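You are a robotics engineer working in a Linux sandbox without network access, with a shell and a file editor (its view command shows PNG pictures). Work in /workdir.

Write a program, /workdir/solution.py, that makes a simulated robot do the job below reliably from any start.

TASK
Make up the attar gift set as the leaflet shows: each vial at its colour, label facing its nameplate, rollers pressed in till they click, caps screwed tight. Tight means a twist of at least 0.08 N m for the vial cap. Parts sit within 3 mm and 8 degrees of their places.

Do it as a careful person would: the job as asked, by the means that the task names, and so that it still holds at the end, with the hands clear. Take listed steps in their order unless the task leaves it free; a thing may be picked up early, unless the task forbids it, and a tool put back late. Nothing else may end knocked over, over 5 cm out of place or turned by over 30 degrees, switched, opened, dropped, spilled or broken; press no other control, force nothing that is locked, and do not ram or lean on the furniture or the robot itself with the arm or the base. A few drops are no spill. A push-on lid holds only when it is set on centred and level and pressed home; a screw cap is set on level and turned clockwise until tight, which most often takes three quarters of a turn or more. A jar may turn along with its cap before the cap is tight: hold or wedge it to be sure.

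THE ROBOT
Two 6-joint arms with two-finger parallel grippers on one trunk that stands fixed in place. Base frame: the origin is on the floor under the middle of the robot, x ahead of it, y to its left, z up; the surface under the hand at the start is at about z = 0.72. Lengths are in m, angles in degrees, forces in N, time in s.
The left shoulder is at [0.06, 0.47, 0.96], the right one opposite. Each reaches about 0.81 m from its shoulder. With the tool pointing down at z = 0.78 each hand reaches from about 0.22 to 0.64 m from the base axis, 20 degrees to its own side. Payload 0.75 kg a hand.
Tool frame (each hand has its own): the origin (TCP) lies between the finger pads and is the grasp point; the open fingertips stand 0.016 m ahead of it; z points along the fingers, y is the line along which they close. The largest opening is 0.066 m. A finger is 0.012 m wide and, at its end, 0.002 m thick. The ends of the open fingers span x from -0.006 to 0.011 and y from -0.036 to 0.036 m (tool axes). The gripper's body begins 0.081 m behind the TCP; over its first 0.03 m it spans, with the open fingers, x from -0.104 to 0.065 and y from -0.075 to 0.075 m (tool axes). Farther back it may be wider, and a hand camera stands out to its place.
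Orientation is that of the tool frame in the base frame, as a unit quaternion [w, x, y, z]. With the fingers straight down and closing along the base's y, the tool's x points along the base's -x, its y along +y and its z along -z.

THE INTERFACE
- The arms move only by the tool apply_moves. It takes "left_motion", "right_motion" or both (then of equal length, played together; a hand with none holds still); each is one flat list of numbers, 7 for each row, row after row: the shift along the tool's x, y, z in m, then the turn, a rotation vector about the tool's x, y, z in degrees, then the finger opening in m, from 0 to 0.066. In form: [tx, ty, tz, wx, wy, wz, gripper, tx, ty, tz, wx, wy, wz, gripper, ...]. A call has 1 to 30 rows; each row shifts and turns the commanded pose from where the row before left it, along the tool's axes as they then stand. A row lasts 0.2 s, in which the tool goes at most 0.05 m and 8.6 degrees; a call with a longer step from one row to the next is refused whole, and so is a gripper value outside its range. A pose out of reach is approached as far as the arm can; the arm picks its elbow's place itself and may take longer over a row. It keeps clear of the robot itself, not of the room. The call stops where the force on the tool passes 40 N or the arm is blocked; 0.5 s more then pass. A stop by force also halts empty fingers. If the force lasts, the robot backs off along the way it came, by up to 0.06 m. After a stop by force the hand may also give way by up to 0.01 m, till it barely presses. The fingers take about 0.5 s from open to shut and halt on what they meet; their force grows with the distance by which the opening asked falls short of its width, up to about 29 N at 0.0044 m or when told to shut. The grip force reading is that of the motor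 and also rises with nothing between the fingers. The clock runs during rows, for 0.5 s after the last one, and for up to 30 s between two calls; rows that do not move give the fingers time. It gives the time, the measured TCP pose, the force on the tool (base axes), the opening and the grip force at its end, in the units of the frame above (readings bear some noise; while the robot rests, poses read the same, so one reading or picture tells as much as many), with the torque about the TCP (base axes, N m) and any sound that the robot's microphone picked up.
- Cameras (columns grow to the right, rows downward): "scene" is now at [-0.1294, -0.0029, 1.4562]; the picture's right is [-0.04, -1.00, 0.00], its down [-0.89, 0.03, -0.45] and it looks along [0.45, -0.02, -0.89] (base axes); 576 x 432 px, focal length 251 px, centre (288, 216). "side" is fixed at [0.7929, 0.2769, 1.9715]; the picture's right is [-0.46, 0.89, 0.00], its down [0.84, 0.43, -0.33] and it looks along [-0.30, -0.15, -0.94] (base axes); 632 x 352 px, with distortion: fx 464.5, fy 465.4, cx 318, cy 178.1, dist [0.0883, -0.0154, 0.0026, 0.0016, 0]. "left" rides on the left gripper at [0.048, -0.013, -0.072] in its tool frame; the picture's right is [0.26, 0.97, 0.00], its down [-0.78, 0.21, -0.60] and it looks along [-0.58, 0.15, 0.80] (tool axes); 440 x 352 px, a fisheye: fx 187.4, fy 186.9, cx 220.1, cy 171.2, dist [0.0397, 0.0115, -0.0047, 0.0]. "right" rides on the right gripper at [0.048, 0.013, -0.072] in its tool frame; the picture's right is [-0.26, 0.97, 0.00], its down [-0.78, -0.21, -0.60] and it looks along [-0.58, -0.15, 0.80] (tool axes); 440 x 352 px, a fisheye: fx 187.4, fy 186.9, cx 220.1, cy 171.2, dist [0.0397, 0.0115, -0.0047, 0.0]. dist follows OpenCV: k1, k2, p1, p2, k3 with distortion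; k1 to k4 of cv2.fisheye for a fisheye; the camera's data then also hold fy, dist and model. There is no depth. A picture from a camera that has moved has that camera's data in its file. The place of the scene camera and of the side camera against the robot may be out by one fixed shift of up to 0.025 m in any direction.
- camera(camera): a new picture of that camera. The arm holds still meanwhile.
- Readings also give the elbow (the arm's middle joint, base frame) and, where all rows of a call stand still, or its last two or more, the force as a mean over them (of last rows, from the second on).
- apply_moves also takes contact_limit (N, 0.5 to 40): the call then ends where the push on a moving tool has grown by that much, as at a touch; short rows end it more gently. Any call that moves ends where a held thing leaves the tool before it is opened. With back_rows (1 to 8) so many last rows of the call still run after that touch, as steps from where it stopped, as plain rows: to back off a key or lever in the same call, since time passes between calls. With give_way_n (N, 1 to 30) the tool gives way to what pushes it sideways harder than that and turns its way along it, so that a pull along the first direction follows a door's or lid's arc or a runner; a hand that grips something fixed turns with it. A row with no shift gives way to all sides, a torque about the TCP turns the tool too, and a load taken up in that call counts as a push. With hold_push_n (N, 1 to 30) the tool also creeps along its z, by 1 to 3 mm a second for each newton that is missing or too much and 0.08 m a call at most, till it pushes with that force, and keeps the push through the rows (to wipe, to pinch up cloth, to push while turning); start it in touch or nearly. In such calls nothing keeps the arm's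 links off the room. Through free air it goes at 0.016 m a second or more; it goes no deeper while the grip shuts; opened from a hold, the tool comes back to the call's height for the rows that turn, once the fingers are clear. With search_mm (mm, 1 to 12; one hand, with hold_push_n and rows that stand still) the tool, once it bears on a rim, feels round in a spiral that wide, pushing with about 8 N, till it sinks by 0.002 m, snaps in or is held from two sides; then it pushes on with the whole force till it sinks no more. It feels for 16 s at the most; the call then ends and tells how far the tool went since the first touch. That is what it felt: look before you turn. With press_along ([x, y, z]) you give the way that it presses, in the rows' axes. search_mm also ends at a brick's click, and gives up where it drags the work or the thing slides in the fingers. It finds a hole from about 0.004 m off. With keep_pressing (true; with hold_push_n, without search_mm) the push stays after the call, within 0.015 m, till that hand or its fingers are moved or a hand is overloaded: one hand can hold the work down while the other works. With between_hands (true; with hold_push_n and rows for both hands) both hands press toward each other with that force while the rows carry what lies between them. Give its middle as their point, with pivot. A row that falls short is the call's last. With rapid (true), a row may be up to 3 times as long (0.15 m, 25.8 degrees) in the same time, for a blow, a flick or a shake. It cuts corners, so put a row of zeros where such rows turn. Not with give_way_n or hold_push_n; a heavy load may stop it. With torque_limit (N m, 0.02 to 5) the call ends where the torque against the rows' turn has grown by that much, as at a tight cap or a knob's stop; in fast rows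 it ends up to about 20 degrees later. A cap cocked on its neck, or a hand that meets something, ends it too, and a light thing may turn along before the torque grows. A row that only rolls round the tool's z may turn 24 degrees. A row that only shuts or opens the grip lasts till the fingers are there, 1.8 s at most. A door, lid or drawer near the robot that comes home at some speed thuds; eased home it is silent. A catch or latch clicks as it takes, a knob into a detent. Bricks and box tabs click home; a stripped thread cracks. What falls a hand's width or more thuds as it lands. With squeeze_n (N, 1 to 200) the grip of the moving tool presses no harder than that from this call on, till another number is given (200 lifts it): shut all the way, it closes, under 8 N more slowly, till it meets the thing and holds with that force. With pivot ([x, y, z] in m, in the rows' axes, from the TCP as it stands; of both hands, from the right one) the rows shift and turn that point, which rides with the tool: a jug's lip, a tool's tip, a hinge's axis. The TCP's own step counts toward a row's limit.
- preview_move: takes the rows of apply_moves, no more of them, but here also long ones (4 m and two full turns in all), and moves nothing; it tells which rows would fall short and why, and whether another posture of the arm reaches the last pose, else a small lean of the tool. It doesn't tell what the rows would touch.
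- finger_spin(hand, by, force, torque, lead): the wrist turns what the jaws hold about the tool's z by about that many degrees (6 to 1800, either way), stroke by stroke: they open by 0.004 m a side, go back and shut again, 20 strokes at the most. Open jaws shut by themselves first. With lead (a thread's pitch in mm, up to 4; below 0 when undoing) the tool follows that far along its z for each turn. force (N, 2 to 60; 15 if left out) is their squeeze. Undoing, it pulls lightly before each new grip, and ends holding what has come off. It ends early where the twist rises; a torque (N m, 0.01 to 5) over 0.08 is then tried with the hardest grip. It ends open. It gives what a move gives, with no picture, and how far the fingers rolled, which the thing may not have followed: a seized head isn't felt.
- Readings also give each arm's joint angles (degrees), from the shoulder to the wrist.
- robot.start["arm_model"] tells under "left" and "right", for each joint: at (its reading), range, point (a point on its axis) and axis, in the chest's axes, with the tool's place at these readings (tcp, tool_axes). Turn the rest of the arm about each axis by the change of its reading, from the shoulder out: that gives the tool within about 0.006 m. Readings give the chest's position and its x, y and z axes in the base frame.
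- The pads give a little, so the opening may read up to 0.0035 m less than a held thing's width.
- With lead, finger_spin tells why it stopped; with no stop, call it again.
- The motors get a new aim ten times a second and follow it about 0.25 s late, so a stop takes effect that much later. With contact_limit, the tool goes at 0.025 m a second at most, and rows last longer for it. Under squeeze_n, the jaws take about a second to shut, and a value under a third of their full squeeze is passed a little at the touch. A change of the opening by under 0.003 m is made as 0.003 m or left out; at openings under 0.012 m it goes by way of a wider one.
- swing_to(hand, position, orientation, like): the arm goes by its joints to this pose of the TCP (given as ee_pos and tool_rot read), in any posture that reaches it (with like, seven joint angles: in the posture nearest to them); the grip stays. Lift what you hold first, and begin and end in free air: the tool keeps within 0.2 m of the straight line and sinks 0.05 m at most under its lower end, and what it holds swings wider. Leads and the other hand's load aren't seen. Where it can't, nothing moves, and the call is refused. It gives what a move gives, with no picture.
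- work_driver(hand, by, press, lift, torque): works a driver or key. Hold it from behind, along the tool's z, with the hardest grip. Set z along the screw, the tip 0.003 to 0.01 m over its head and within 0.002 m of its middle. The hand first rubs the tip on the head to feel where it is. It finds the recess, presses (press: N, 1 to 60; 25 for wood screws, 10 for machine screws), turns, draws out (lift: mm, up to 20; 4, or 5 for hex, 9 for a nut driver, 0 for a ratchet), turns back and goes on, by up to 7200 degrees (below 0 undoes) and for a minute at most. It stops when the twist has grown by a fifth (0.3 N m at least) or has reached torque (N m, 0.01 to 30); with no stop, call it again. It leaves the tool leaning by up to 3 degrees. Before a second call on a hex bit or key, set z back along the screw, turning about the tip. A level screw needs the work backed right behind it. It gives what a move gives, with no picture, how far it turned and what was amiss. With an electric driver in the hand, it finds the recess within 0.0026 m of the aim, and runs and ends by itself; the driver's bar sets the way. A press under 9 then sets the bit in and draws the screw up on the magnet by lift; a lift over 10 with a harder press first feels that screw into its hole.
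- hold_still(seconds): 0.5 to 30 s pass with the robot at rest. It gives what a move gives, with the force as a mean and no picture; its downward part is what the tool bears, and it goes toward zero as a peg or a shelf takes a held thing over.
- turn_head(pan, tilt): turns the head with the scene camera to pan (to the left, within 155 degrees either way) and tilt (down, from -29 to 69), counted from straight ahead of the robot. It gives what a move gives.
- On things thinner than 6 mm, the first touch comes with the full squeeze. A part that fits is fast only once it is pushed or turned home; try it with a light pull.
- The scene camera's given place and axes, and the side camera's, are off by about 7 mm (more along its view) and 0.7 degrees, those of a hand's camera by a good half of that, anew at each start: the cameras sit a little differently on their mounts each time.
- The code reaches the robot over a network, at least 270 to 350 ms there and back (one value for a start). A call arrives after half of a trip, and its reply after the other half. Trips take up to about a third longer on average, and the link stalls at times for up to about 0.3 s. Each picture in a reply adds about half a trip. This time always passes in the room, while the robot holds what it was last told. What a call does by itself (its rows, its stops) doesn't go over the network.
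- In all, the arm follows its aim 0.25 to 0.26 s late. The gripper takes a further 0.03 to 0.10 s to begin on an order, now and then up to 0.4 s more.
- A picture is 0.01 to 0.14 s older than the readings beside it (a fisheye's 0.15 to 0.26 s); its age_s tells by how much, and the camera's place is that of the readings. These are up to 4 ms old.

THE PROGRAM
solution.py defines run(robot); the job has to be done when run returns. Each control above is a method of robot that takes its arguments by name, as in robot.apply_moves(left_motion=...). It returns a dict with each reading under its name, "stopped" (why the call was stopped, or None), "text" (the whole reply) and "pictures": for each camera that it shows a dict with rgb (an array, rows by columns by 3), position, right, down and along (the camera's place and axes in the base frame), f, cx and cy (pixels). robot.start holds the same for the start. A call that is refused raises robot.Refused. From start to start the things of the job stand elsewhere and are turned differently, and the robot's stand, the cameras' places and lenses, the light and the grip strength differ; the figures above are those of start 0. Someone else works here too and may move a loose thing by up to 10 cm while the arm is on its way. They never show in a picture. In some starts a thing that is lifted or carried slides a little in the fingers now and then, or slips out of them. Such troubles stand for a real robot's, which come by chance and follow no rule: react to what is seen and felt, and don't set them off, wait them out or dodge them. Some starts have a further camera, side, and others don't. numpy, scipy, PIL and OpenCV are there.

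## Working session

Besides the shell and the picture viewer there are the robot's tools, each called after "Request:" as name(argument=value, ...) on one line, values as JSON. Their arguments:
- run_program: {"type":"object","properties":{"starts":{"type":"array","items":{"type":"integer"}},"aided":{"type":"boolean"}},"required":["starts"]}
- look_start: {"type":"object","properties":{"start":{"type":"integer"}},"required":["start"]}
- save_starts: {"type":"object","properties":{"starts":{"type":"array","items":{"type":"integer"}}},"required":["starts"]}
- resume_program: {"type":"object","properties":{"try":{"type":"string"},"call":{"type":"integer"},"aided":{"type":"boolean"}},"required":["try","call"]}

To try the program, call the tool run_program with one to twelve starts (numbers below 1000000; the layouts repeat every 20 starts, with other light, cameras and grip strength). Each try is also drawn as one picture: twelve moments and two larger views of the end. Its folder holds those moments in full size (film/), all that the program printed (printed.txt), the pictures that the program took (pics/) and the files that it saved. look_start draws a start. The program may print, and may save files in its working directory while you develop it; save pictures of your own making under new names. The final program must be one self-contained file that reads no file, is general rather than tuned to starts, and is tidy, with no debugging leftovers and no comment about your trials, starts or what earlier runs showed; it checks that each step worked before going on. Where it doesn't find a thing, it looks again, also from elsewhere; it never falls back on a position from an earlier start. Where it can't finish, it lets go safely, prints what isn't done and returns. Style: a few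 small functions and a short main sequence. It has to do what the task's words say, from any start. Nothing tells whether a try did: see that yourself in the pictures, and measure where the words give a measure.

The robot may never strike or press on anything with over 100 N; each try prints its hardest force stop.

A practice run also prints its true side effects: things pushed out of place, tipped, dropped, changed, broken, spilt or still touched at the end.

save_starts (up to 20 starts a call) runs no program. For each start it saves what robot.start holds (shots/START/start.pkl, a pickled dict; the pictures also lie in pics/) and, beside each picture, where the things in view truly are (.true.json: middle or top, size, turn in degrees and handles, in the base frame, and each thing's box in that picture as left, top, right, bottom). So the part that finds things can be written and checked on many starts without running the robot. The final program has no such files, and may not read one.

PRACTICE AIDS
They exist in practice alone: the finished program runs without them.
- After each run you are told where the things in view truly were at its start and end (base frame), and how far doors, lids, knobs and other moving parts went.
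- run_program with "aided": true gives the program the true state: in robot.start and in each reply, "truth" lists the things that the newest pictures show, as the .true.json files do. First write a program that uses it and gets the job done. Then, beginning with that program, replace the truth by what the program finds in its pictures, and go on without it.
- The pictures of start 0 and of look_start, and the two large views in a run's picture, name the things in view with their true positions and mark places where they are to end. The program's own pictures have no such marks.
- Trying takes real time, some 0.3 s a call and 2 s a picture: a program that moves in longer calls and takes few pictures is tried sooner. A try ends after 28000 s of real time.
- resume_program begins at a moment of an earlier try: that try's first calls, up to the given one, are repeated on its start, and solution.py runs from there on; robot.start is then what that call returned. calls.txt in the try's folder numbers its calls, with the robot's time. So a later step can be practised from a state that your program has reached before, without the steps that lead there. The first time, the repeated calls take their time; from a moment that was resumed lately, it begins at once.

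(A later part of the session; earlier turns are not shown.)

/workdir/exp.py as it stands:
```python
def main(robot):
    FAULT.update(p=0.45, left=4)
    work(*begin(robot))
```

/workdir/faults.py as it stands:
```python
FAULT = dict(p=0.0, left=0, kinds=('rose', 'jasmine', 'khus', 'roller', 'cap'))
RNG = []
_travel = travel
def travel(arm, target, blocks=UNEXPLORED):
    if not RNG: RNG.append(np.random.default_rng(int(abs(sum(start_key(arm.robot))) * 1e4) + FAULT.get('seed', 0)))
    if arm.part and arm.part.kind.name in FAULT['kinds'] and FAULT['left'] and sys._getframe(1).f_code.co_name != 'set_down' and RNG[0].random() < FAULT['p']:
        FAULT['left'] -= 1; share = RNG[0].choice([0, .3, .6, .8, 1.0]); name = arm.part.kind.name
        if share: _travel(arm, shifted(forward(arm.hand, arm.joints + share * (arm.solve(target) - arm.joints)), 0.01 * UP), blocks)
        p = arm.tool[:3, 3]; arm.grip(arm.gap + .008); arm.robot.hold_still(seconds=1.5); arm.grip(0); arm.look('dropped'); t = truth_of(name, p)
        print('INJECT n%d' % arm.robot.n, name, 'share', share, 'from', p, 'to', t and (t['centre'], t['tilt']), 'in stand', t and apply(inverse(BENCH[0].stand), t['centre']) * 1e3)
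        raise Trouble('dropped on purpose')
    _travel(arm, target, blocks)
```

Request:
run_program(starts=[25,28,29,30,31,32], aided=true)

```text
start 25: the program ran to its end; ended at 1956 s after 938 calls; force stops 0; side effects: none; picture: runs/035_start25/film.png
truly, at the start (base frame, m): attar gift stand middle [0.519, 0.009, 0.732], turned 95.0 degrees; rose attar vial middle [0.502, -0.22, 0.75], turned -153.0 degrees; jasmine attar vial middle [0.563, -0.15, 0.75], turned 93.0 degrees; khus attar vial middle [0.369, -0.1, 0.75], turned -34.0 degrees; roller plug middle [0.307, 0.32, 0.727], turned -55.0 degrees; vial cap middle [0.468, 0.265, 0.731], turned 64.0 degrees; roller plug middle [0.604, 0.164, 0.727], turned -30.0 degrees; vial cap middle [0.458, 0.342, 0.731], turned -31.0 degrees; roller plug middle [0.523, 0.26, 0.727], turned -174.0 degrees; vial cap middle [0.6, 0.399, 0.731], turned 126.0 degrees
truly, at the end (base frame, m): attar gift stand middle [0.361, -0.031, 0.732], turned 90.0 degrees; rose attar vial middle [0.361, -0.087, 0.758], turned 91.0 degrees; jasmine attar vial middle [0.361, -0.031, 0.758], turned 93.0 degrees; khus attar vial middle [0.361, 0.024, 0.758], turned 92.0 degrees; roller plug middle [0.307, 0.32, 0.727], turned -55.0 degrees; vial cap middle [0.468, 0.265, 0.731], turned 64.0 degrees; roller plug middle [0.604, 0.164, 0.727], turned -30.0 degrees; vial cap middle [0.458, 0.342, 0.731], turned -31.0 degrees; roller plug middle [0.523, 0.26, 0.727], turned -174.0 degrees; vial cap middle [0.6, 0.399, 0.731], turned 126.0 degrees; new dial middle [0.54, -0.44, 0.727], turned -90.0 degrees; knurled dome nut middle [0.47, -0.69, 0.784], turned -90.0 degrees; minute hand middle [0.489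, -0.69, 0.774], turned -90.0 degrees; hour hand middle [0.482, -0.69, 0.765], turned -90.0 degrees; knurled ring nut middle [0.47, -0.69, 0.757], turned -90.0 degrees; stained dial middle [0.47, -0.69, 0.757], turned -90.0 degrees
les 20 yaws [1, 3, 2] z [758, 758, 758]

start 28: the program ran to its end; ended at 2462 s after 1181 calls; force stops 0; side effects: none; picture: runs/035_start28/film.png
truly, at the start (base frame, m): attar gift stand middle [0.482, 0.092, 0.732], turned -104.0 degrees; rose attar vial middle [0.436, -0.184, 0.75], turned -104.0 degrees; jasmine attar vial middle [0.484, -0.076, 0.75], turned -167.0 degrees; khus attar vial middle [0.325, -0.122, 0.75], turned -46.0 degrees; roller plug middle [0.247, 0.059, 0.727], turned 176.0 degrees; vial cap middle [0.326, 0.135, 0.731], turned -42.0 degrees; roller plug middle [0.391, 0.354, 0.727], turned -90.0 degrees; vial cap middle [0.235, 0.126, 0.731], turned -178.0 degrees; roller plug middle [0.294, -0.01, 0.727], turned -164.0 degrees; vial cap middle [0.314, 0.247, 0.731], turned 72.0 degrees; leaflet middle [0.727, 0.089, 0.853], turned -92.0 degrees
truly, at the end (base frame, m): attar gift stand middle [0.383, -0.043, 0.732], turned -68.0 degrees; rose attar vial middle [0.363, 0.009, 0.758], turned -68.0 degrees; jasmine attar vial middle [0.382, -0.044, 0.758], turned -68.0 degrees; khus attar vial middle [0.404, -0.094, 0.758], turned -68.0 degrees; roller plug middle [0.363, 0.009, 0.791], turned 83.0 degrees; vial cap middle [0.326, 0.135, 0.731], turned -42.0 degrees; roller plug middle [0.382, -0.044, 0.791], turned 89.0 degrees; vial cap middle [0.235, 0.126, 0.731], turned -178.0 degrees; roller plug middle [0.385, 0.014, 0.751], turned 15.0 degrees; vial cap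 middle [0.314, 0.247, 0.731], turned 72.0 degrees; new dial middle [0.44, -0.44, 0.727], turned -90.0 degrees; knurled dome nut middle [0.37, -0.69, 0.784], turned -90.0 degrees; minute hand middle [0.389, -0.69, 0.774], turned -90.0 degrees; hour hand middle [0.382, -0.69, 0.765], turned -90.0 degrees; knurled ring nut middle [0.37, -0.69, 0.757], turned -90.0 degrees; stained dial middle [0.37, -0.69, 0.757], turned -90.0 degrees
 0, 0] z [751, 758, 758, 758, 791, 791]

start 29: the program ran to its end; ended at 3147 s after 1452 calls; force stops 0; side effects: none; picture: runs/035_start29/film.png
truly, at the start (base frame, m): attar gift stand middle [0.489, 0.013, 0.732], turned -86.0 degrees; rose attar vial middle [0.417, -0.181, 0.75], turned 142.0 degrees; jasmine attar vial middle [0.51, -0.17, 0.75], turned -44.0 degrees; khus attar vial middle [0.309, -0.157, 0.75], turned -20.0 degrees; roller plug middle [0.395, 0.138, 0.727], turned 102.0 degrees; vial cap middle [0.367, 0.057, 0.731], turned 4.0 degrees; roller plug middle [0.415, 0.22, 0.727], turned -123.0 degrees; vial cap middle [0.257, 0.138, 0.731], turned 104.0 degrees; roller plug middle [0.28, -0.045, 0.727], turned 39.0 degrees; vial cap middle [0.4, 0.317, 0.731], turned 41.0 degrees; leaflet middle [0.74, 0.006, 0.853], turned -95.0 degrees
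truly, at the end (base frame, m): attar gift stand middle [0.334, -0.067, 0.732], turned -110.0 degrees; rose attar vial middle [0.354, -0.014, 0.758], turned -110.0 degrees; jasmine attar vial middle [0.334, -0.067, 0.758], turned -111.0 degrees; khus attar vial middle [0.315, -0.12, 0.758], turned -108.0 degrees; vial cap middle [0.315, -0.12, 0.791], turned -166.0 degrees; vial cap middle [0.334, -0.067, 0.792], turned 26.0 degrees; vial cap middle [0.354, -0.014, 0.791], turned -124.0 degrees; new dial middle [0.44, -0.49, 0.727], turned -90.0 degrees; knurled dome nut middle [0.37, -0.74, 0.784], turned -90.0 degrees; minute hand middle [0.389, -0.74, 0.774], turned -90.0 degrees; hour hand middle [0.382, -0.74, 0.765], turned -90.0 degrees; knurled ring nut middle [0.37, -0.74, 0.757], turned -90.0 degrees; stained dial middle [0.37, -0.74, 0.757], turned -90.0 degrees; onyx clock case middle [0.364, -0.74, 0.752], turned -90.0 degrees; leaflet middle [0.719, -0.74, 0.853], turned -90.0 degrees
-1, 2] z [758, 758, 758, 791, 791, 792]

start 30: the program ran to its end; ended at 1541 s after 756 calls; force stops 0; side effects: none; picture: runs/035_start30/film.png
truly, at the start (base frame, m): attar gift stand middle [0.54, -0.06, 0.732], turned 81.0 degrees; rose attar vial middle [0.412, -0.18, 0.75], turned 143.0 degrees; jasmine attar vial middle [0.475, -0.19, 0.75], turned -48.0 degrees; khus attar vial middle [0.459, -0.086, 0.75], turned -53.0 degrees; roller plug middle [0.299, 0.292, 0.727], turned 50.0 degrees; vial cap middle [0.282, 0.013, 0.731], turned -89.0 degrees; roller plug middle [0.408, 0.138, 0.727], turned -16.0 degrees; vial cap middle [0.363, 0.212, 0.731], turned -74.0 degrees; roller plug middle [0.464, 0.145, 0.727], turned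 -158.0 degrees; vial cap middle [0.427, 0.362, 0.731], turned -95.0 degrees
truly, at the end (base frame, m): attar gift stand middle [0.348, -0.038, 0.732], turned 70.0 degrees; rose attar vial middle [0.307, -0.165, 0.732], turned -95.0 degrees; jasmine attar vial middle [0.349, -0.037, 0.758], turned 70.0 degrees; khus attar vial middle [0.369, 0.015, 0.758], turned 70.0 degrees; roller plug middle [0.299, 0.292, 0.727], turned 50.0 degrees; vial cap middle [0.282, 0.013, 0.731], turned -89.0 degrees; roller plug middle [0.408, 0.138, 0.727], turned -16.0 degrees; vial cap middle [0.363, 0.212, 0.731], turned -74.0 degrees; roller plug middle [0.464, 0.145, 0.727], turned -158.0 degrees; vial cap middle [0.427, 0.362, 0.731], turned -95.0 degrees; new dial middle [0.49, -0.44, 0.727], turned -90.0 degrees; knurled dome nut middle [0.42, -0.69, 0.784], turned -90.0 degrees; minute hand middle [0.439, -0.69, 0.774], turned -90.0 degrees; hour hand middle [0.432, -0.69, 0.765], turned -90.0 degrees; knurled ring nut middle [0.42, -0.69, 0.757], turned -90.0 degrees; stained dial middle [0.42, -0.69, 0.757], turned -90.0 degrees
1] troubles 20 yaws [0, 0] z [758, 758]

start 31: the program ran to its end; ended at 2913 s after 1409 calls; force stops 0; side effects: none; picture: runs/035_start31/film.png
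truly, at the start (base frame, m): attar gift stand middle [0.459, 0.023, 0.732], turned 139.0 degrees; rose attar vial middle [0.354, -0.336, 0.75], turned 138.0 degrees; jasmine attar vial middle [0.524, -0.311, 0.75], turned 30.0 degrees; khus attar vial middle [0.403, -0.157, 0.75], turned -52.0 degrees; roller plug middle [0.31, 0.184, 0.727], turned -55.0 degrees; vial cap middle [0.278, 0.105, 0.731], turned -16.0 degrees; roller plug middle [0.312, 0.299, 0.727], turned 95.0 degrees; vial cap middle [0.329, 0.105, 0.731], turned 104.0 degrees; roller plug middle [0.377, 0.211, 0.727], turned -24.0 degrees; vial cap middle [0.326, 0.253, 0.731], turned 179.0 degrees
truly, at the end (base frame, m): attar gift stand middle [0.387, -0.028, 0.732], turned 126.0 degrees; rose attar vial middle [0.42, -0.073, 0.758], turned 127.0 degrees; jasmine attar vial middle [0.388, -0.027, 0.758], turned 126.0 degrees; khus attar vial middle [0.354, 0.018, 0.758], turned 123.0 degrees; vial cap middle [0.42, -0.073, 0.792], turned -23.0 degrees; vial cap middle [0.354, 0.018, 0.791], turned 171.0 degrees; vial cap middle [0.388, -0.027, 0.791], turned -129.0 degrees; new dial middle [0.49, -0.49, 0.727], turned -90.0 degrees; knurled dome nut middle [0.42, -0.74, 0.784], turned -90.0 degrees; minute hand middle [0.44, -0.74, 0.774], turned -90.0 degrees; hour hand middle [0.432, -0.74, 0.765], turned -90.0 degrees; knurled ring nut middle [0.42, -0.74, 0.757], turned -90.0 degrees; stained dial middle [0.42, -0.74, 0.757], turned -90.0 degrees; onyx clock case middle [0.414, -0.74, 0.752], turned -90.0 degrees
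] z [758, 758, 758, 791, 791, 791, 792]

start 32: the program ran to its end; ended at 2361 s after 1060 calls; force stops 0; side effects: none; picture: runs/035_start32/film.png
truly, at the start (base frame, m): attar gift stand middle [0.503, 0.042, 0.732], turned 12.0 degrees; rose attar vial middle [0.454, -0.263, 0.75], turned -41.0 degrees; jasmine attar vial middle [0.496, -0.193, 0.75], turned 43.0 degrees; khus attar vial middle [0.49, -0.141, 0.75], turned 99.0 degrees; roller plug middle [0.267, 0.223, 0.727], turned 15.0 degrees; vial cap middle [0.308, 0.089, 0.731], turned 110.0 degrees; roller plug middle [0.361, -0.073, 0.727], turned -90.0 degrees; vial cap middle [0.328, 0.177, 0.731], turned -16.0 degrees; roller plug middle [0.487, 0.346, 0.727], turned 135.0 degrees; vial cap middle [0.342, 0.301, 0.731], turned 118.0 degrees
truly, at the end (base frame, m): attar gift stand middle [0.277, -0.114, 0.732], turned 90.0 degrees; rose attar vial middle [0.277, -0.17, 0.758], turned 90.0 degrees; jasmine attar vial middle [0.278, -0.099, 0.757], turned 90.0 degrees; khus attar vial middle [0.278, -0.056, 0.758], turned 90.0 degrees; roller plug middle [0.267, 0.223, 0.727], turned 15.0 degrees; vial cap middle [0.308, 0.089, 0.731], turned 110.0 degrees; roller plug middle [0.336, -0.064, 0.727], turned -66.0 degrees; vial cap middle [0.328, 0.177, 0.731], turned -16.0 degrees; roller plug middle [0.487, 0.346, 0.727], turned 135.0 degrees; vial cap middle [0.342, 0.301, 0.731], turned 118.0 degrees; new dial middle [0.49, -0.49, 0.727], turned -90.0 degrees; knurled dome nut middle [0.42, -0.74, 0.784], turned -90.0 degrees; minute hand middle [0.439, -0.74, 0.774], turned -90.0 degrees; hour hand middle [0.432, -0.74, 0.765], turned -90.0 degrees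; knurled ring nut middle [0.42, -0.74, 0.757], turned -90.0 degrees; stained dial middle [0.42, -0.74, 0.757], turned -90.0 degrees
les 20 yaws [0, 0, 0] z [757, 758, 758]
```

```bash
cd /workdir && wc -l src/*.py harness.py faults.py exp.py && cat rep.sh ctx.sh build.sh && ls
```

```text
  137 src/a_geometry.py
  174 src/b_camera.py
  178 src/c_arm.py
  103 src/d_stand.py
  103 src/d_things.py
  155 src/e_moves.py
  214 src/f_bench.py
  206 src/g_plan.py
  181 src/h_hands.py
  239 src/i_steps.py
   36 src/z_main.py
  184 harness.py
   12 faults.py
    3 exp.py
 1925 total
#!/bin/bash
for d in /workdir/runs/$1_start*; do echo "== $(basename $d) $(tail -1 $d/out.txt | cut -c1-130) | $(grep -a 'tilt_in\|dip_in\|slip_over' $d/out.txt | awk '{printf "%s%s ", substr($2,1,3), ($3=="OK"?"+":$3=="TOUCH"?".":"-")}')| turns $(grep -a 'turned n' $d/out.txt | awk '{printf "%s ", $3}')"; grep -a "TROUBLE\|Error\|SWEEP\|INJECT" $d/out.txt | cut -c1-150; done
#!/bin/bash
# ctx.sh run pattern before after
grep -a -v "torque grew\|fit fit_stand" /workdir/runs/$1/out.txt | grep -a -m1 -B${3:-6} -A${4:-0} "$2" | sed 's/  */ /g' | cut -c1-175
#!/bin/bash
cd /workdir
mkdir -p cal; for f in runs/*/cal_*.pkl; do [ -e "$f" ] && cp -n "$f" "cal/${f##*/cal_}"; done
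for f in runs/*/ck_*.pkl; do [ -e "$f" ] && cp -n "$f" cal/; done
python - "$@" <<'PY'
import glob,sys
parts=[open(f).read().strip('\n') for f in sorted(glob.glob('src/[a-y]_*.py'))]
parts+=[open(f).read().strip('\n') for f in sys.argv[1:]]
open('solution.py','w').write('\n\n\n'.join(parts)+'\n')
PY
python -c "import solution"
ba.py
build.sh
cal
calls.py
cam.py
ctx.sh
dev.py
devarm.py
err.py
exp.py
exp_full.py
faults.py
fits.pkl
fitstand.py
geo.py
harness.py
kin.py
layouts.py
mont.py
pics
rep.sh
runs
sheet.py
shots
show_truth.py
solution.py
src
src_016
src_022
src_033
start0
sub.py
sv.py
t1.py
t10.py
t11.py
t12.py
t13.py
t14.py
t15.py
t16.py
t17.py
t18.py
t19.py
t2.py
t20.py
t21.py
t22.py
t23.py
t24.py
t25.py
t26.py
t27.py
t28.py
t29.py
t3.py
t30.py
t31.py
t32.py
t33.py
t34.py
t35.py
t36.py
t37.py
t38.py
t39.py
t4.py
t40.py
t41.py
t42.py
t43.py
t44.py
t45.py
t46.py
t47.py
t48.py
t49.py
t5.py
t50.py
t51.py
t52.py
t53.py
t54.py
t55.py
t56.py
t6.py
t7.py
t8.py
t9.py
tags.py
v
```

```bash
cd /workdir && cat src/a_geometry.py src/b_camera.py src/c_arm.py
```

```text
"""Makes up the attar gift set: vials into the stand, rollers into the vials, caps screwed on."""
import itertools
from dataclasses import dataclass, replace

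import cv2
import numpy as np
from scipy.optimize import least_squares
from scipy.spatial.transform import Rotation
from scipy.stats import theilslopes

# ---------------------------------------------------------------- geometry and kinematics
MM, DEG = 0.001, np.pi / 180
UP = np.array([0.0, 0.0, 1.0])
TABLE = 0.72
SHOULDER = {"left": np.array([0.06, 0.47, 0.96]), "right": np.array([0.06, -0.47, 0.96])}
UPPER_ARM, ARM_BEND, FOREARM, HAND = np.hypot(0.3, 0.06), np.arctan2(0.06, 0.3), 0.3, 0.1997
JOINT_MIN = np.array([-120, -95, 30, -165, 13, -169]) * DEG
JOINT_MAX = np.array([120, 65, 170, 165, 120, 169]) * DEG


def rot_y(a):
    return np.array([[np.cos(a), 0, np.sin(a)], [0, 1, 0], [-np.sin(a), 0, np.cos(a)]])


def rot_z(a):
    return np.array([[np.cos(a), -np.sin(a), 0], [np.sin(a), np.cos(a), 0], [0, 0, 1]])


def pose(position=(0, 0, 0), rotation=np.eye(3)):
    result = np.eye(4)
    result[:3, :3], result[:3, 3] = rotation, position
    return result


def level_pose(x, y, yaw, z=0.0):
    return pose((x, y, z), rot_z(yaw))


def inverse(T):
    return pose(-T[:3, :3].T @ T[:3, 3], T[:3, :3].T)


def apply(T, points):
    return np.asarray(points) @ T[:3, :3].T + T[:3, 3]


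def shifted(T, shift):
    return pose(T[:3, 3] + shift, T[:3, :3])


def from_vector(v):
    """Pose from a shift and a rotation vector."""
    return pose(v[:3], cv2.Rodrigues(np.array(v[3:6], float))[0])


def turned(T, pivot, turn):
    """A pose turned about a point by a rotation vector."""
    return from_vector(np.r_[pivot, turn]) @ pose(-pivot) @ T


def to_vector(T):
    return np.r_[T[:3, 3], Rotation.from_matrix(T[:3, :3]).as_rotvec()]


def unit(v):
    return v / np.maximum(np.linalg.norm(v, axis=-1, keepdims=True), 1e-12)


def wrap(angle, period=2 * np.pi):
    return (angle + period / 2) % period - period / 2


def heading(v):
    return np.arctan2(v[1], v[0])


def leaning(position, azimuth, lean, camera_above=False):
    """Tool pose that points down, leaning toward an azimuth, with the fingers closing level."""
    return pose(position, rot_z(azimuth) @ rot_y(np.pi - lean) @ rot_z(np.pi * camera_above))


def chain(hand, q):
    """The elbow, the wrist, the joint axes and the tool pose at joint angles q."""
    turret = rot_z(q[0])
    elbow = SHOULDER[hand] + UPPER_ARM * (turret @ rot_y(q[1] + ARM_BEND))[:, 2]
    forearm = turret @ rot_y(q[1] + q[2]) @ rot_z(q[3])
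    wrist = elbow + FOREARM * forearm[:, 2]
    tool = forearm @ rot_y(q[4]) @ rot_z(q[5])
    axes = np.array([UP, turret[:, 1], turret[:, 1], forearm[:, 2], forearm[:, 1], tool[:, 2]])
    return elbow, wrist, axes, pose(wrist + HAND * tool[:, 2], tool)


def forward(hand, q):
    return chain(hand, q)[3]


def jacobian(hand, q):
    elbow, wrist, axes, tool = chain(hand, q)
    origins = np.array([SHOULDER[hand], SHOULDER[hand], elbow, wrist, wrist, wrist])
    return np.hstack([np.cross(axes, tool[:3, 3] - origins), axes]).T


def solve_joints(hand, T):
    """Joint angles for a tool pose, or None where it is out of reach."""
    wrist = T[:3, 3] - HAND * T[:3, 2] - SHOULDER[hand]
    cosine = (wrist @ wrist - UPPER_ARM ** 2 - FOREARM ** 2) / (2 * UPPER_ARM * FOREARM)
    if abs(cosine) > 1:
        return None
    bend = np.arccos(cosine)
    lift = (np.arctan2(np.hypot(wrist[0], wrist[1]), wrist[2])
            - np.arctan2(FOREARM * np.sin(bend), UPPER_ARM + FOREARM * cosine))
    W = (rot_z(heading(wrist)) @ rot_y(lift + bend)).T @ T[:3, :3]
    return np.array([heading(wrist), lift - ARM_BEND, bend + ARM_BEND, np.arctan2(W[1, 2], W[0, 2]),
                     np.arccos(np.clip(W[2, 2], -1, 1)), np.arctan2(W[2, 1], -W[2, 0])])


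def reachable(hand, T, slack=0.0):
    """Joint angles for a pose that lies well within the joints' ranges, or None."""
    q = solve_joints(hand, T)
    return q if q is not None and (q > JOINT_MIN - slack).all() and (q < JOINT_MAX + slack).all() else None


def read_pose(reply, hand):
    rotation = Rotation.from_quat(np.roll(reply[hand + "_tool_rot"], -1))
    return pose(reply[hand + "_ee_pos"], rotation.as_matrix())


def read_joints(reply, hand):
    """The joint readings, with their rounding made up from the finer reading of the tool's pose."""
    q = np.delete(reply[hand + "_joint angles"], 2) * DEG
    if hand == "left":
        q *= [-1, 1, 1, -1, 1, -1]
    read, model = read_pose(reply, hand), forward(hand, q)
    gap = np.r_[read[:3, 3] - model[:3, 3], to_vector(read @ inverse(model))[3:]]
    J, noise = jacobian(hand, q), np.diag(np.repeat([0.1 * MM, 0.1 * DEG], 3) ** 2)
    return q + J.T @ np.linalg.solve(J @ J.T + noise / (0.035 * DEG) ** 2, gap)


# ---------------------------------------------------------------- pictures and outline fitting
class Picture:
    """A hand camera's picture in linear light, scaled so that the table top reads (1, 1, 1)."""

    def __init__(self, shot, camera_pose):
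        self.pose = camera_pose
        self.focal = np.array([shot["f"], shot["fy"]])
        self.centre = np.array([shot["cx"], shot["cy"]])
        self.lens = np.r_[shot["dist"][::-1], 1.0]
        light = (shot["rgb"].astype(np.float32) / 255) ** 2.2
        grid = np.mgrid[0.26:0.6:0.008, -0.36:0.44:0.008, TABLE:TABLE + 1:2].reshape(3, -1).T
        seen = self.sample(light, grid)
        seen = seen[(seen.min(1) > 0.06) & (seen.min(1) > 0.4 * seen.max(1))]
        self.light = light / (np.median(seen, 0) if len(seen) > 30 else np.float32(0.45))
        smooth = cv2.GaussianBlur(self.light, (0, 0), 1)
        black = (smooth.max(2) < 0.3) & (smooth.max(2) < 1.7 * smooth.min(2) + 0.012)
        _, label, stats, _ = cv2.connectedComponentsWithStats(black.astype(np.uint8))
        robot = (stats[:, cv2.CC_STAT_AREA] > 2000)[label] & black
        self.free = 1 - cv2.dilate(robot.astype(np.uint8), np.ones((5, 5))).astype(np.float32)

    @property
    def eye(self):
        return self.pose[:3, 3]

    def pixels(self, points):
        local = apply(inverse(self.pose), points)
        radius = np.maximum(np.hypot(local[..., 0], local[..., 1]), 1e-9)
        angle = np.arctan2(radius, local[..., 2])
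        scale = angle * np.polyval(self.lens, np.minimum(angle, 1.5) ** 2) / radius
        return local[..., :2] * scale[..., None] * self.focal + self.centre

    def rays(self, pixels):
        flat = (np.asarray(pixels, float) - self.centre) / self.focal
        angle = bent = np.maximum(np.linalg.norm(flat, axis=-1, keepdims=True), 1e-9)
        for _ in range(6):
            angle = bent / np.polyval(self.lens, angle ** 2)
        return np.concatenate([flat * np.sin(angle) / bent, np.cos(angle)], -1) @ self.pose[:3, :3].T

    def on_level(self, pixels, height):
        rays = self.rays(pixels)
        return self.eye + rays * ((height - self.eye[2]) / np.minimum(rays[..., 2:], -1e-3))

    def sample(self, image, points):
        return lookup(image, self.pixels(points))


def lookup(image, pixels, how=cv2.INTER_LINEAR):
    """Values of an image at any array of pixel positions; zero outside it."""
    flat = pixels.reshape(-1, 2).astype(np.float32)
    padded = np.pad(flat, ((0, -len(flat) % 512 + 512), (0, 0))).reshape(-1, 512, 2)
    values = cv2.remap(image, padded, None, how).reshape((-1,) + image.shape[2:])
    return values[:len(flat)].reshape(pixels.shape[:-1] + image.shape[2:])


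def box(x, y, z):
    """Corners of a box whose ranges are given in mm."""
    return np.array([[a, b, c] for a in x for b in y for c in z]) * MM


def lattice(x, y, z, spacing):
    """Points that fill a box whose ranges are given in mm."""
    spans = [np.linspace(a, b, int(np.ceil(abs(b - a) / spacing)) + 1) for a, b in (x, y, z)]
    return np.stack(np.meshgrid(*spans), -1).reshape(-1, 3) * MM


def lathe(*rings):
    """Points on circles about z, each given as (radius, z) in mm."""
    a = np.linspace(0, 2 * np.pi, 36, endpoint=False)
    return np.vstack([np.c_[r * np.cos(a), r * np.sin(a), np.full(36, z)] for r, z in rings]) * MM


def silhouette(corners, eye):
    """Those corners of a convex body that make its outline from the eye, clockwise as seen."""
    along = unit(corners.mean(0) - eye)
    right = unit(np.cross(along, np.eye(3)[np.argmin(abs(along))]))
    rays = corners - eye
    flat = np.c_[rays @ right, rays @ np.cross(along, right)] / np.maximum(rays @ along, 1e-3)[:, None]
    return corners[cv2.convexHull((flat * 1000).astype(np.float32), returnPoints=False)[:, 0]]


def covered(points, corners, eye, margin=0.0):
    """Which points lie within a convex body's outline, widened by an angle."""
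    ring = silhouette(corners, eye) - eye
    inward = unit(np.cross(ring, np.roll(ring, -1, 0)))
    return (unit(points - eye) @ inward.T).min(-1) > -margin


def outline(corners, eye, spacing=0.011):
    """Points and directions along a convex body's outline, about two pixels apart."""
    ring = silhouette(corners, eye)
    step = np.roll(ring, -1, 0) - ring
    length = np.linalg.norm(unit(ring + step - eye) - unit(ring - eye), axis=1)
    ends = np.cumsum(length)
    at = np.linspace(0, ends[-1], max(int(ends[-1] / spacing), 8), endpoint=False) + 0.1 * spacing
    side = np.minimum(np.searchsorted(ends, at), len(ring) - 1)
    share = 1 - (ends[side] - at) / np.maximum(length[side], 1e-9)
    return ring[side] + share[:, None] * step[side], unit(step[side])


def model_edges(pieces, eye, blockers=()):
    """Visible outline points of a model: (corners, colour step going out, solid) for each piece."""
    rows = []
    for corners, step, solid in pieces:
        points, along = outline(corners, eye)
        keep = np.ones(len(points), bool)
        for other in [p[0] for p in pieces if solid and p[2] and p[0] is not corners] + list(blockers):
            keep &= ~covered(points, other, eye, 0.004)
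        rows.append(np.c_[points, along, np.tile(step, (len(points), 1))][keep])
    return np.split(np.vstack(rows), 3, axis=1)


def find_edges(picture, at, tangent, step, reach):
    """For each pixel of an outline: the nearest fitting edge, its normal, whether found, whether in view."""
    normal = np.c_[tangent[:, 1], -tangent[:, 0]]
    offsets = np.arange(-reach - 1, reach + 1.01, 0.25)
    line = at[:, None] + offsets[:, None] * normal[:, None]
    profile = sum(lookup(picture.light, line + k * tangent[:, None], cv2.INTER_CUBIC) for k in (-1, 0, 1)) / 3
    change, offsets = profile[:, 6:] - profile[:, :-6], offsets[3:-3]
    signed = (change * unit(step)[:, None]).sum(2)
    slope = np.where(step.any(1)[:, None], signed, np.linalg.norm(change, axis=2))
    contrast = slope / (profile[:, 3:-3].mean(2) + 0.15)
    free = lookup(picture.free, line)[:, 3:-3] > 0.99
    best = np.argmax(np.minimum(contrast, 0.5 + 0.3 * contrast) * free * np.exp(-0.5 * (offsets / reach) ** 2), 1)
    row = np.arange(len(at))
    for _ in range(4):
        best = np.clip(best, 1, len(offsets) - 2)
        best = best + np.argmax([slope[row, best + k] for k in (-1, 0, 1)], 0) - 1
    best = np.clip(best, 1, len(offsets) - 2)
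    before, peak, after = (slope[row, best + k] for k in (-1, 0, 1))
    offset = offsets[best] + 0.125 * (before - after) / np.minimum(before - 2 * peak + after, -1e-9)
    in_view = free[:, len(offsets) // 2]
    found = in_view & free[row, best] & (peak >= np.maximum(before, after)) & (contrast[row, best] > 0.07)
    return at + offset[:, None] * normal, normal, found, in_view


@dataclass
class Fit:
    pose: np.ndarray
    score: float
    count: int
    information: np.ndarray


def fit_outline(pictures, pieces, start, sigma, reaches=(6, 4, 3, 2, 2), blockers=()):
    """Moves a model until its outline lies on the pictures' edges.

    sigma is how far the start may be off, in mm and degrees along the model's axes.
    Of several pictures, each may slide by a pixel or two.
    """
    slide = [1.5 if len(pictures) > 1 else 0.001] * (2 * len(pictures))
    prior = np.diag(1 / np.r_[np.array(sigma) * np.repeat([MM, DEG], 3), slide] ** 2)
    T, slides = start, np.zeros((len(pictures), 2))
    for reach in reaches:
        slopes, misses, visible = [], [], 0
        for k, picture in enumerate(pictures):
            local = inverse(T)
            points, along, step = model_edges(pieces, apply(local, picture.eye), [apply(local, b) for b in blockers])
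            moved = [picture.pixels(apply(T @ from_vector(v), points)) + slides[k] for v in np.eye(7, 6) * 1e-5]
            tangent = unit(picture.pixels(apply(T, points + 1e-4 * along)) + slides[k] - moved[6])
            edge, normal, found, in_view = find_edges(picture, moved[6], tangent, step, reach)
            gaps = np.array([((edge - m) * normal).sum(1)[found] for m in moved]).T
            slopes.append(np.c_[(gaps[:, 6:] - gaps[:, :6]) / 1e-5, np.kron(np.eye(len(pictures))[k], normal[found])])
            misses.append(gaps[:, 6])
            visible += in_view.sum()
        slopes, misses, change = np.vstack(slopes), np.concatenate(misses), np.zeros(len(prior))
        drift = np.r_[to_vector(inverse(start) @ T), slides.ravel()]
        for scale in reach * np.array([1, 0.5, 0.3, 0.2, 0.2]):
            weight = 1 / (1 + ((misses - slopes @ change) / scale) ** 2) / (0.3 * reach) ** 2
            information = slopes.T @ (weight[:, None] * slopes)
            change = np.linalg.solve(information + prior, slopes.T @ (weight * misses) - prior @ drift)
        T, slides, misses = T @ from_vector(change), slides + change[6:].reshape(-1, 2), misses - slopes @ change
    count = int((abs(misses) < 0.7).sum())
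    return Fit(T, count / max(visible, 1), count, information[:6, :6])
# ---------------------------------------------------------------- one arm
STICTION = np.array([0.15, 0.85, 0.3, 0.15, 0.2, 0.15]) * DEG
TRUST, WIDENING = np.array([0.6, 0.9, 0.6, 0.5, 0.4, 0.5]), np.array([0.2, 0.35, 0.3, 0.1, 0.1, 0.1])
LEAST_TURN = np.array([0.04, 0.08, 0.1, 0.08, 0.06, 0.2]) * DEG
STIFFNESS = np.array([70, 260, 225, 30, 90, 10])
OPEN = 0.066
STRIDE = 0.004


class Trouble(Exception):
    """A step did not work."""


class Arm:
    """An arm with soft, sticking joints whose readings are off by constant angles."""

    def __init__(self, robot, hand):
        self.robot, self.hand, self.reply = robot, hand, robot.start
        self.offset, self.mount, self.mount_error = np.zeros(6), None, np.zeros(6)
        self.command, self.sag, self.stiction = self.readings, np.zeros(6), STICTION.copy()
        self.opening, self.sounds = OPEN, ""
        self.part, self.held = None, None

    @property
    def readings(self):
        return read_joints(self.reply, self.hand)

    @property
    def joints(self):
        return self.readings + self.offset

    @property
    def tool(self):
        return forward(self.hand, self.joints)

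    @property
    def gap(self):
        return self.reply[self.hand + "_opening"]

    @property
    def load(self):
        """How hard something pushes the tool up, the joints' friction included."""
        return self.reply[self.hand + "_contact_force"][2]

    def look(self):
        shot = self.robot.camera(camera=self.hand)["pictures"][self.hand]
        if self.mount is None:
            axes = Rotation.from_matrix(np.column_stack([shot["right"], shot["down"], shot["along"]]))
            self.mount = inverse(forward(self.hand, self.readings)) @ pose(shot["position"], axes.as_matrix())
        return Picture(shot, self.tool @ self.mount @ from_vector(self.mount_error))

    def rows(self, start, end, stride):
        count = 1
        while True:
            poses = [forward(self.hand, q) for q in np.linspace(start, end, count + 1)]
            steps = np.array([to_vector(inverse(a) @ b) for a, b in zip(poses, poses[1:])])
            size = max(np.linalg.norm(steps[:, :3], axis=1).max() / stride,
                       np.linalg.norm(steps[:, 3:], axis=1).max() / (8 * DEG), abs(end - start).max() / count / 0.2)
            if size <= 1:
                return [[*step[:3], *(step[3:] / DEG), self.opening] for step in steps]
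            count = int(np.ceil(count * size))

    def send(self, rows, **options):
        for first in range(0, len(rows), 30):
            motion = [float(value) for row in rows[first:first + 30] for value in row]
            self.reply = self.robot.apply_moves(**{self.hand + "_motion": motion}, **options)
            self.sounds += self.reply["text"].partition("heard:")[2]
            if self.reply["stopped"] or "out of reach" in self.reply["text"]:
                self.command = self.readings + (0 if self.reply["stopped"] else self.sag)
                return False
        return True

    def play(self, commands, stride=0.035, **options):
        """Plays joint commands as rows."""
        commands = [self.command] + list(commands)
        self.command = commands[-1]
        return self.send([row for a, b in zip(commands, commands[1:]) for row in self.rows(a, b, stride)], **options)

    def follow(self, path, stride=0.035, touching=False):
        """Leads the true joints along a path, with each command ahead by the joint's sag and stiction."""
        start = last = self.joints
        commands, way = [], np.zeros(6)
        for q in path:
            before, way = way, np.sign(q - last) * (abs(q - last) > 0.5 * LEAST_TURN)
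            lead = self.sag + way * self.stiction - self.offset
            if (way != before)[1:3].any() and abs(q - last).max() > 1.5 * DEG:
                commands.append(last + lead)
            commands.append(q + lead)
            last = q
        done = self.play(commands, stride)
        if done and not touching:
            self.learn(way, self.joints - start)
        return done

    def learn(self, way, moved):
        """Updates each joint's sag and stiction from how far it trails its command."""
        trail = self.command - self.readings - self.sag
        surplus = trail - np.where(way != 0, way * self.stiction, np.clip(trail, -self.stiction, self.stiction))
        surplus = np.clip(surplus, -1.5 * DEG, 1.5 * DEG)
        if abs(moved).max() > 5 * DEG:
            self.sag += 0.8 * surplus
            return
        stuck = (way != 0) & (abs(moved) < 0.06 * DEG)
        surplus = (surplus + stuck * way * 0.1 * self.stiction) * TRUST
        self.sag += surplus * (1 - WIDENING)
        self.stiction = np.clip(self.stiction + way * surplus * WIDENING, 0.7 * STICTION, 1.5 * STICTION)

    def line(self, target, stride=0.012, touching=False):
        """Moves the tool straight to a pose."""
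        start = self.tool
        shift, turn = target[:3, 3] - start[:3, 3], to_vector(inverse(start) @ target) * [0, 0, 0, 1, 1, 1]
        count = int(max(np.linalg.norm(shift) / 0.02, np.linalg.norm(turn) / (6 * DEG))) + 1
        path = [self.solve(shifted(start @ from_vector(turn * k / count), shift * k / count))
                for k in range(1, count + 1)]
        return self.follow(path, stride, touching)

    def solve(self, target):
        q = reachable(self.hand, target, 5 * DEG)
        if q is None:
            raise Trouble("a pose is out of reach")
        return q

    def miss(self, target, point=(0, 0, 0)):
        """How far a point of the tool, and its orientation, are from where the target pose has them."""
        tool = self.tool
        return np.r_[apply(target, point) - apply(tool, point), to_vector(target @ inverse(tool))[3:]]

    def blocked(self, target):
        return self.load > 13 and self.miss(target)[2] < 0

    def settle(self, target, point=(0, 0, 0), level=0.6 * MM, height=1.2 * MM, angle=1 * DEG, tries=12):
        """Nudges the joints until a point of the tool is in place; the wrist stands in for stuck joints."""
        weight = 1 / np.array([level, level, height, angle, angle, angle])
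        for _ in range(tries):
            miss = self.miss(target, point) * weight
            if max(np.hypot(*miss[:2]), abs(miss[2]), np.linalg.norm(miss[3:])) < 1:
                return True
            J = jacobian(self.hand, self.joints)
            J[:3] += np.cross(J[3:].T, self.tool[:3, :3] @ point).T
            J, best = J * weight[:, None], (np.inf, None)
            for free in itertools.product((0, 1), repeat=6):
                step = np.linalg.lstsq(J * free, miss, rcond=None)[0]
                cost = np.sum((J @ step - miss) ** 2) + np.dot([0.15, 0.5, 0.6, 0.1, 0.1, 0.05], free)
                if any(free) and cost < best[0] and (abs(step) >= LEAST_TURN * free).all():
                    best = cost, step
            if best[1] is None or self.blocked(target) or not self.follow([self.joints + best[1]]):
                break
        return False

    def glide(self, *shifts):
        """Shifts the command without any turn, giving way: the kind of move that the arm repeats exactly."""
        start, rows = forward(self.hand, self.command), []
        gain = jacobian(self.hand, self.joints)[:3] @ np.linalg.inv(jacobian(self.hand, self.command))[:, :3]
        shifts = np.linalg.solve(gain, np.transpose(shifts)).T
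        for shift in shifts:
            count = int(np.linalg.norm(shift) / STRIDE) + 1
            rows += [[*(shift @ start[:3, :3] / count), 0, 0, 0, self.opening]] * count
        self.command = solve_joints(self.hand, shifted(start, shifts.sum(0)))
        return self.send(rows, give_way_n=30)

    def push(self, force):
        """Adds a downward force by leading each joint as far as its share of the load deflects it."""
        lead = jacobian(self.hand, self.joints)[2] * -force / STIFFNESS
        return self.play([self.command + lead] * 2, 0.005)

    def relax(self):
        self.play([self.readings + self.sag])

    def twist(self, angle, torque):
        """Rolls the tool slowly, until the twist against it has grown to the torque; returns how far it got."""
        start = self.readings[5]
        self.command = self.command + [0, 0, 0, 0, 0, angle]
        self.send([[0, 0, 0, 0, 0, angle / DEG / 30, self.opening]] * 30, torque_limit=torque)
        return self.readings[5] - start

    def grip(self, opening, squeeze=200):
        self.opening = opening
        self.send([[0] * 6 + [opening]], squeeze_n=squeeze)
```

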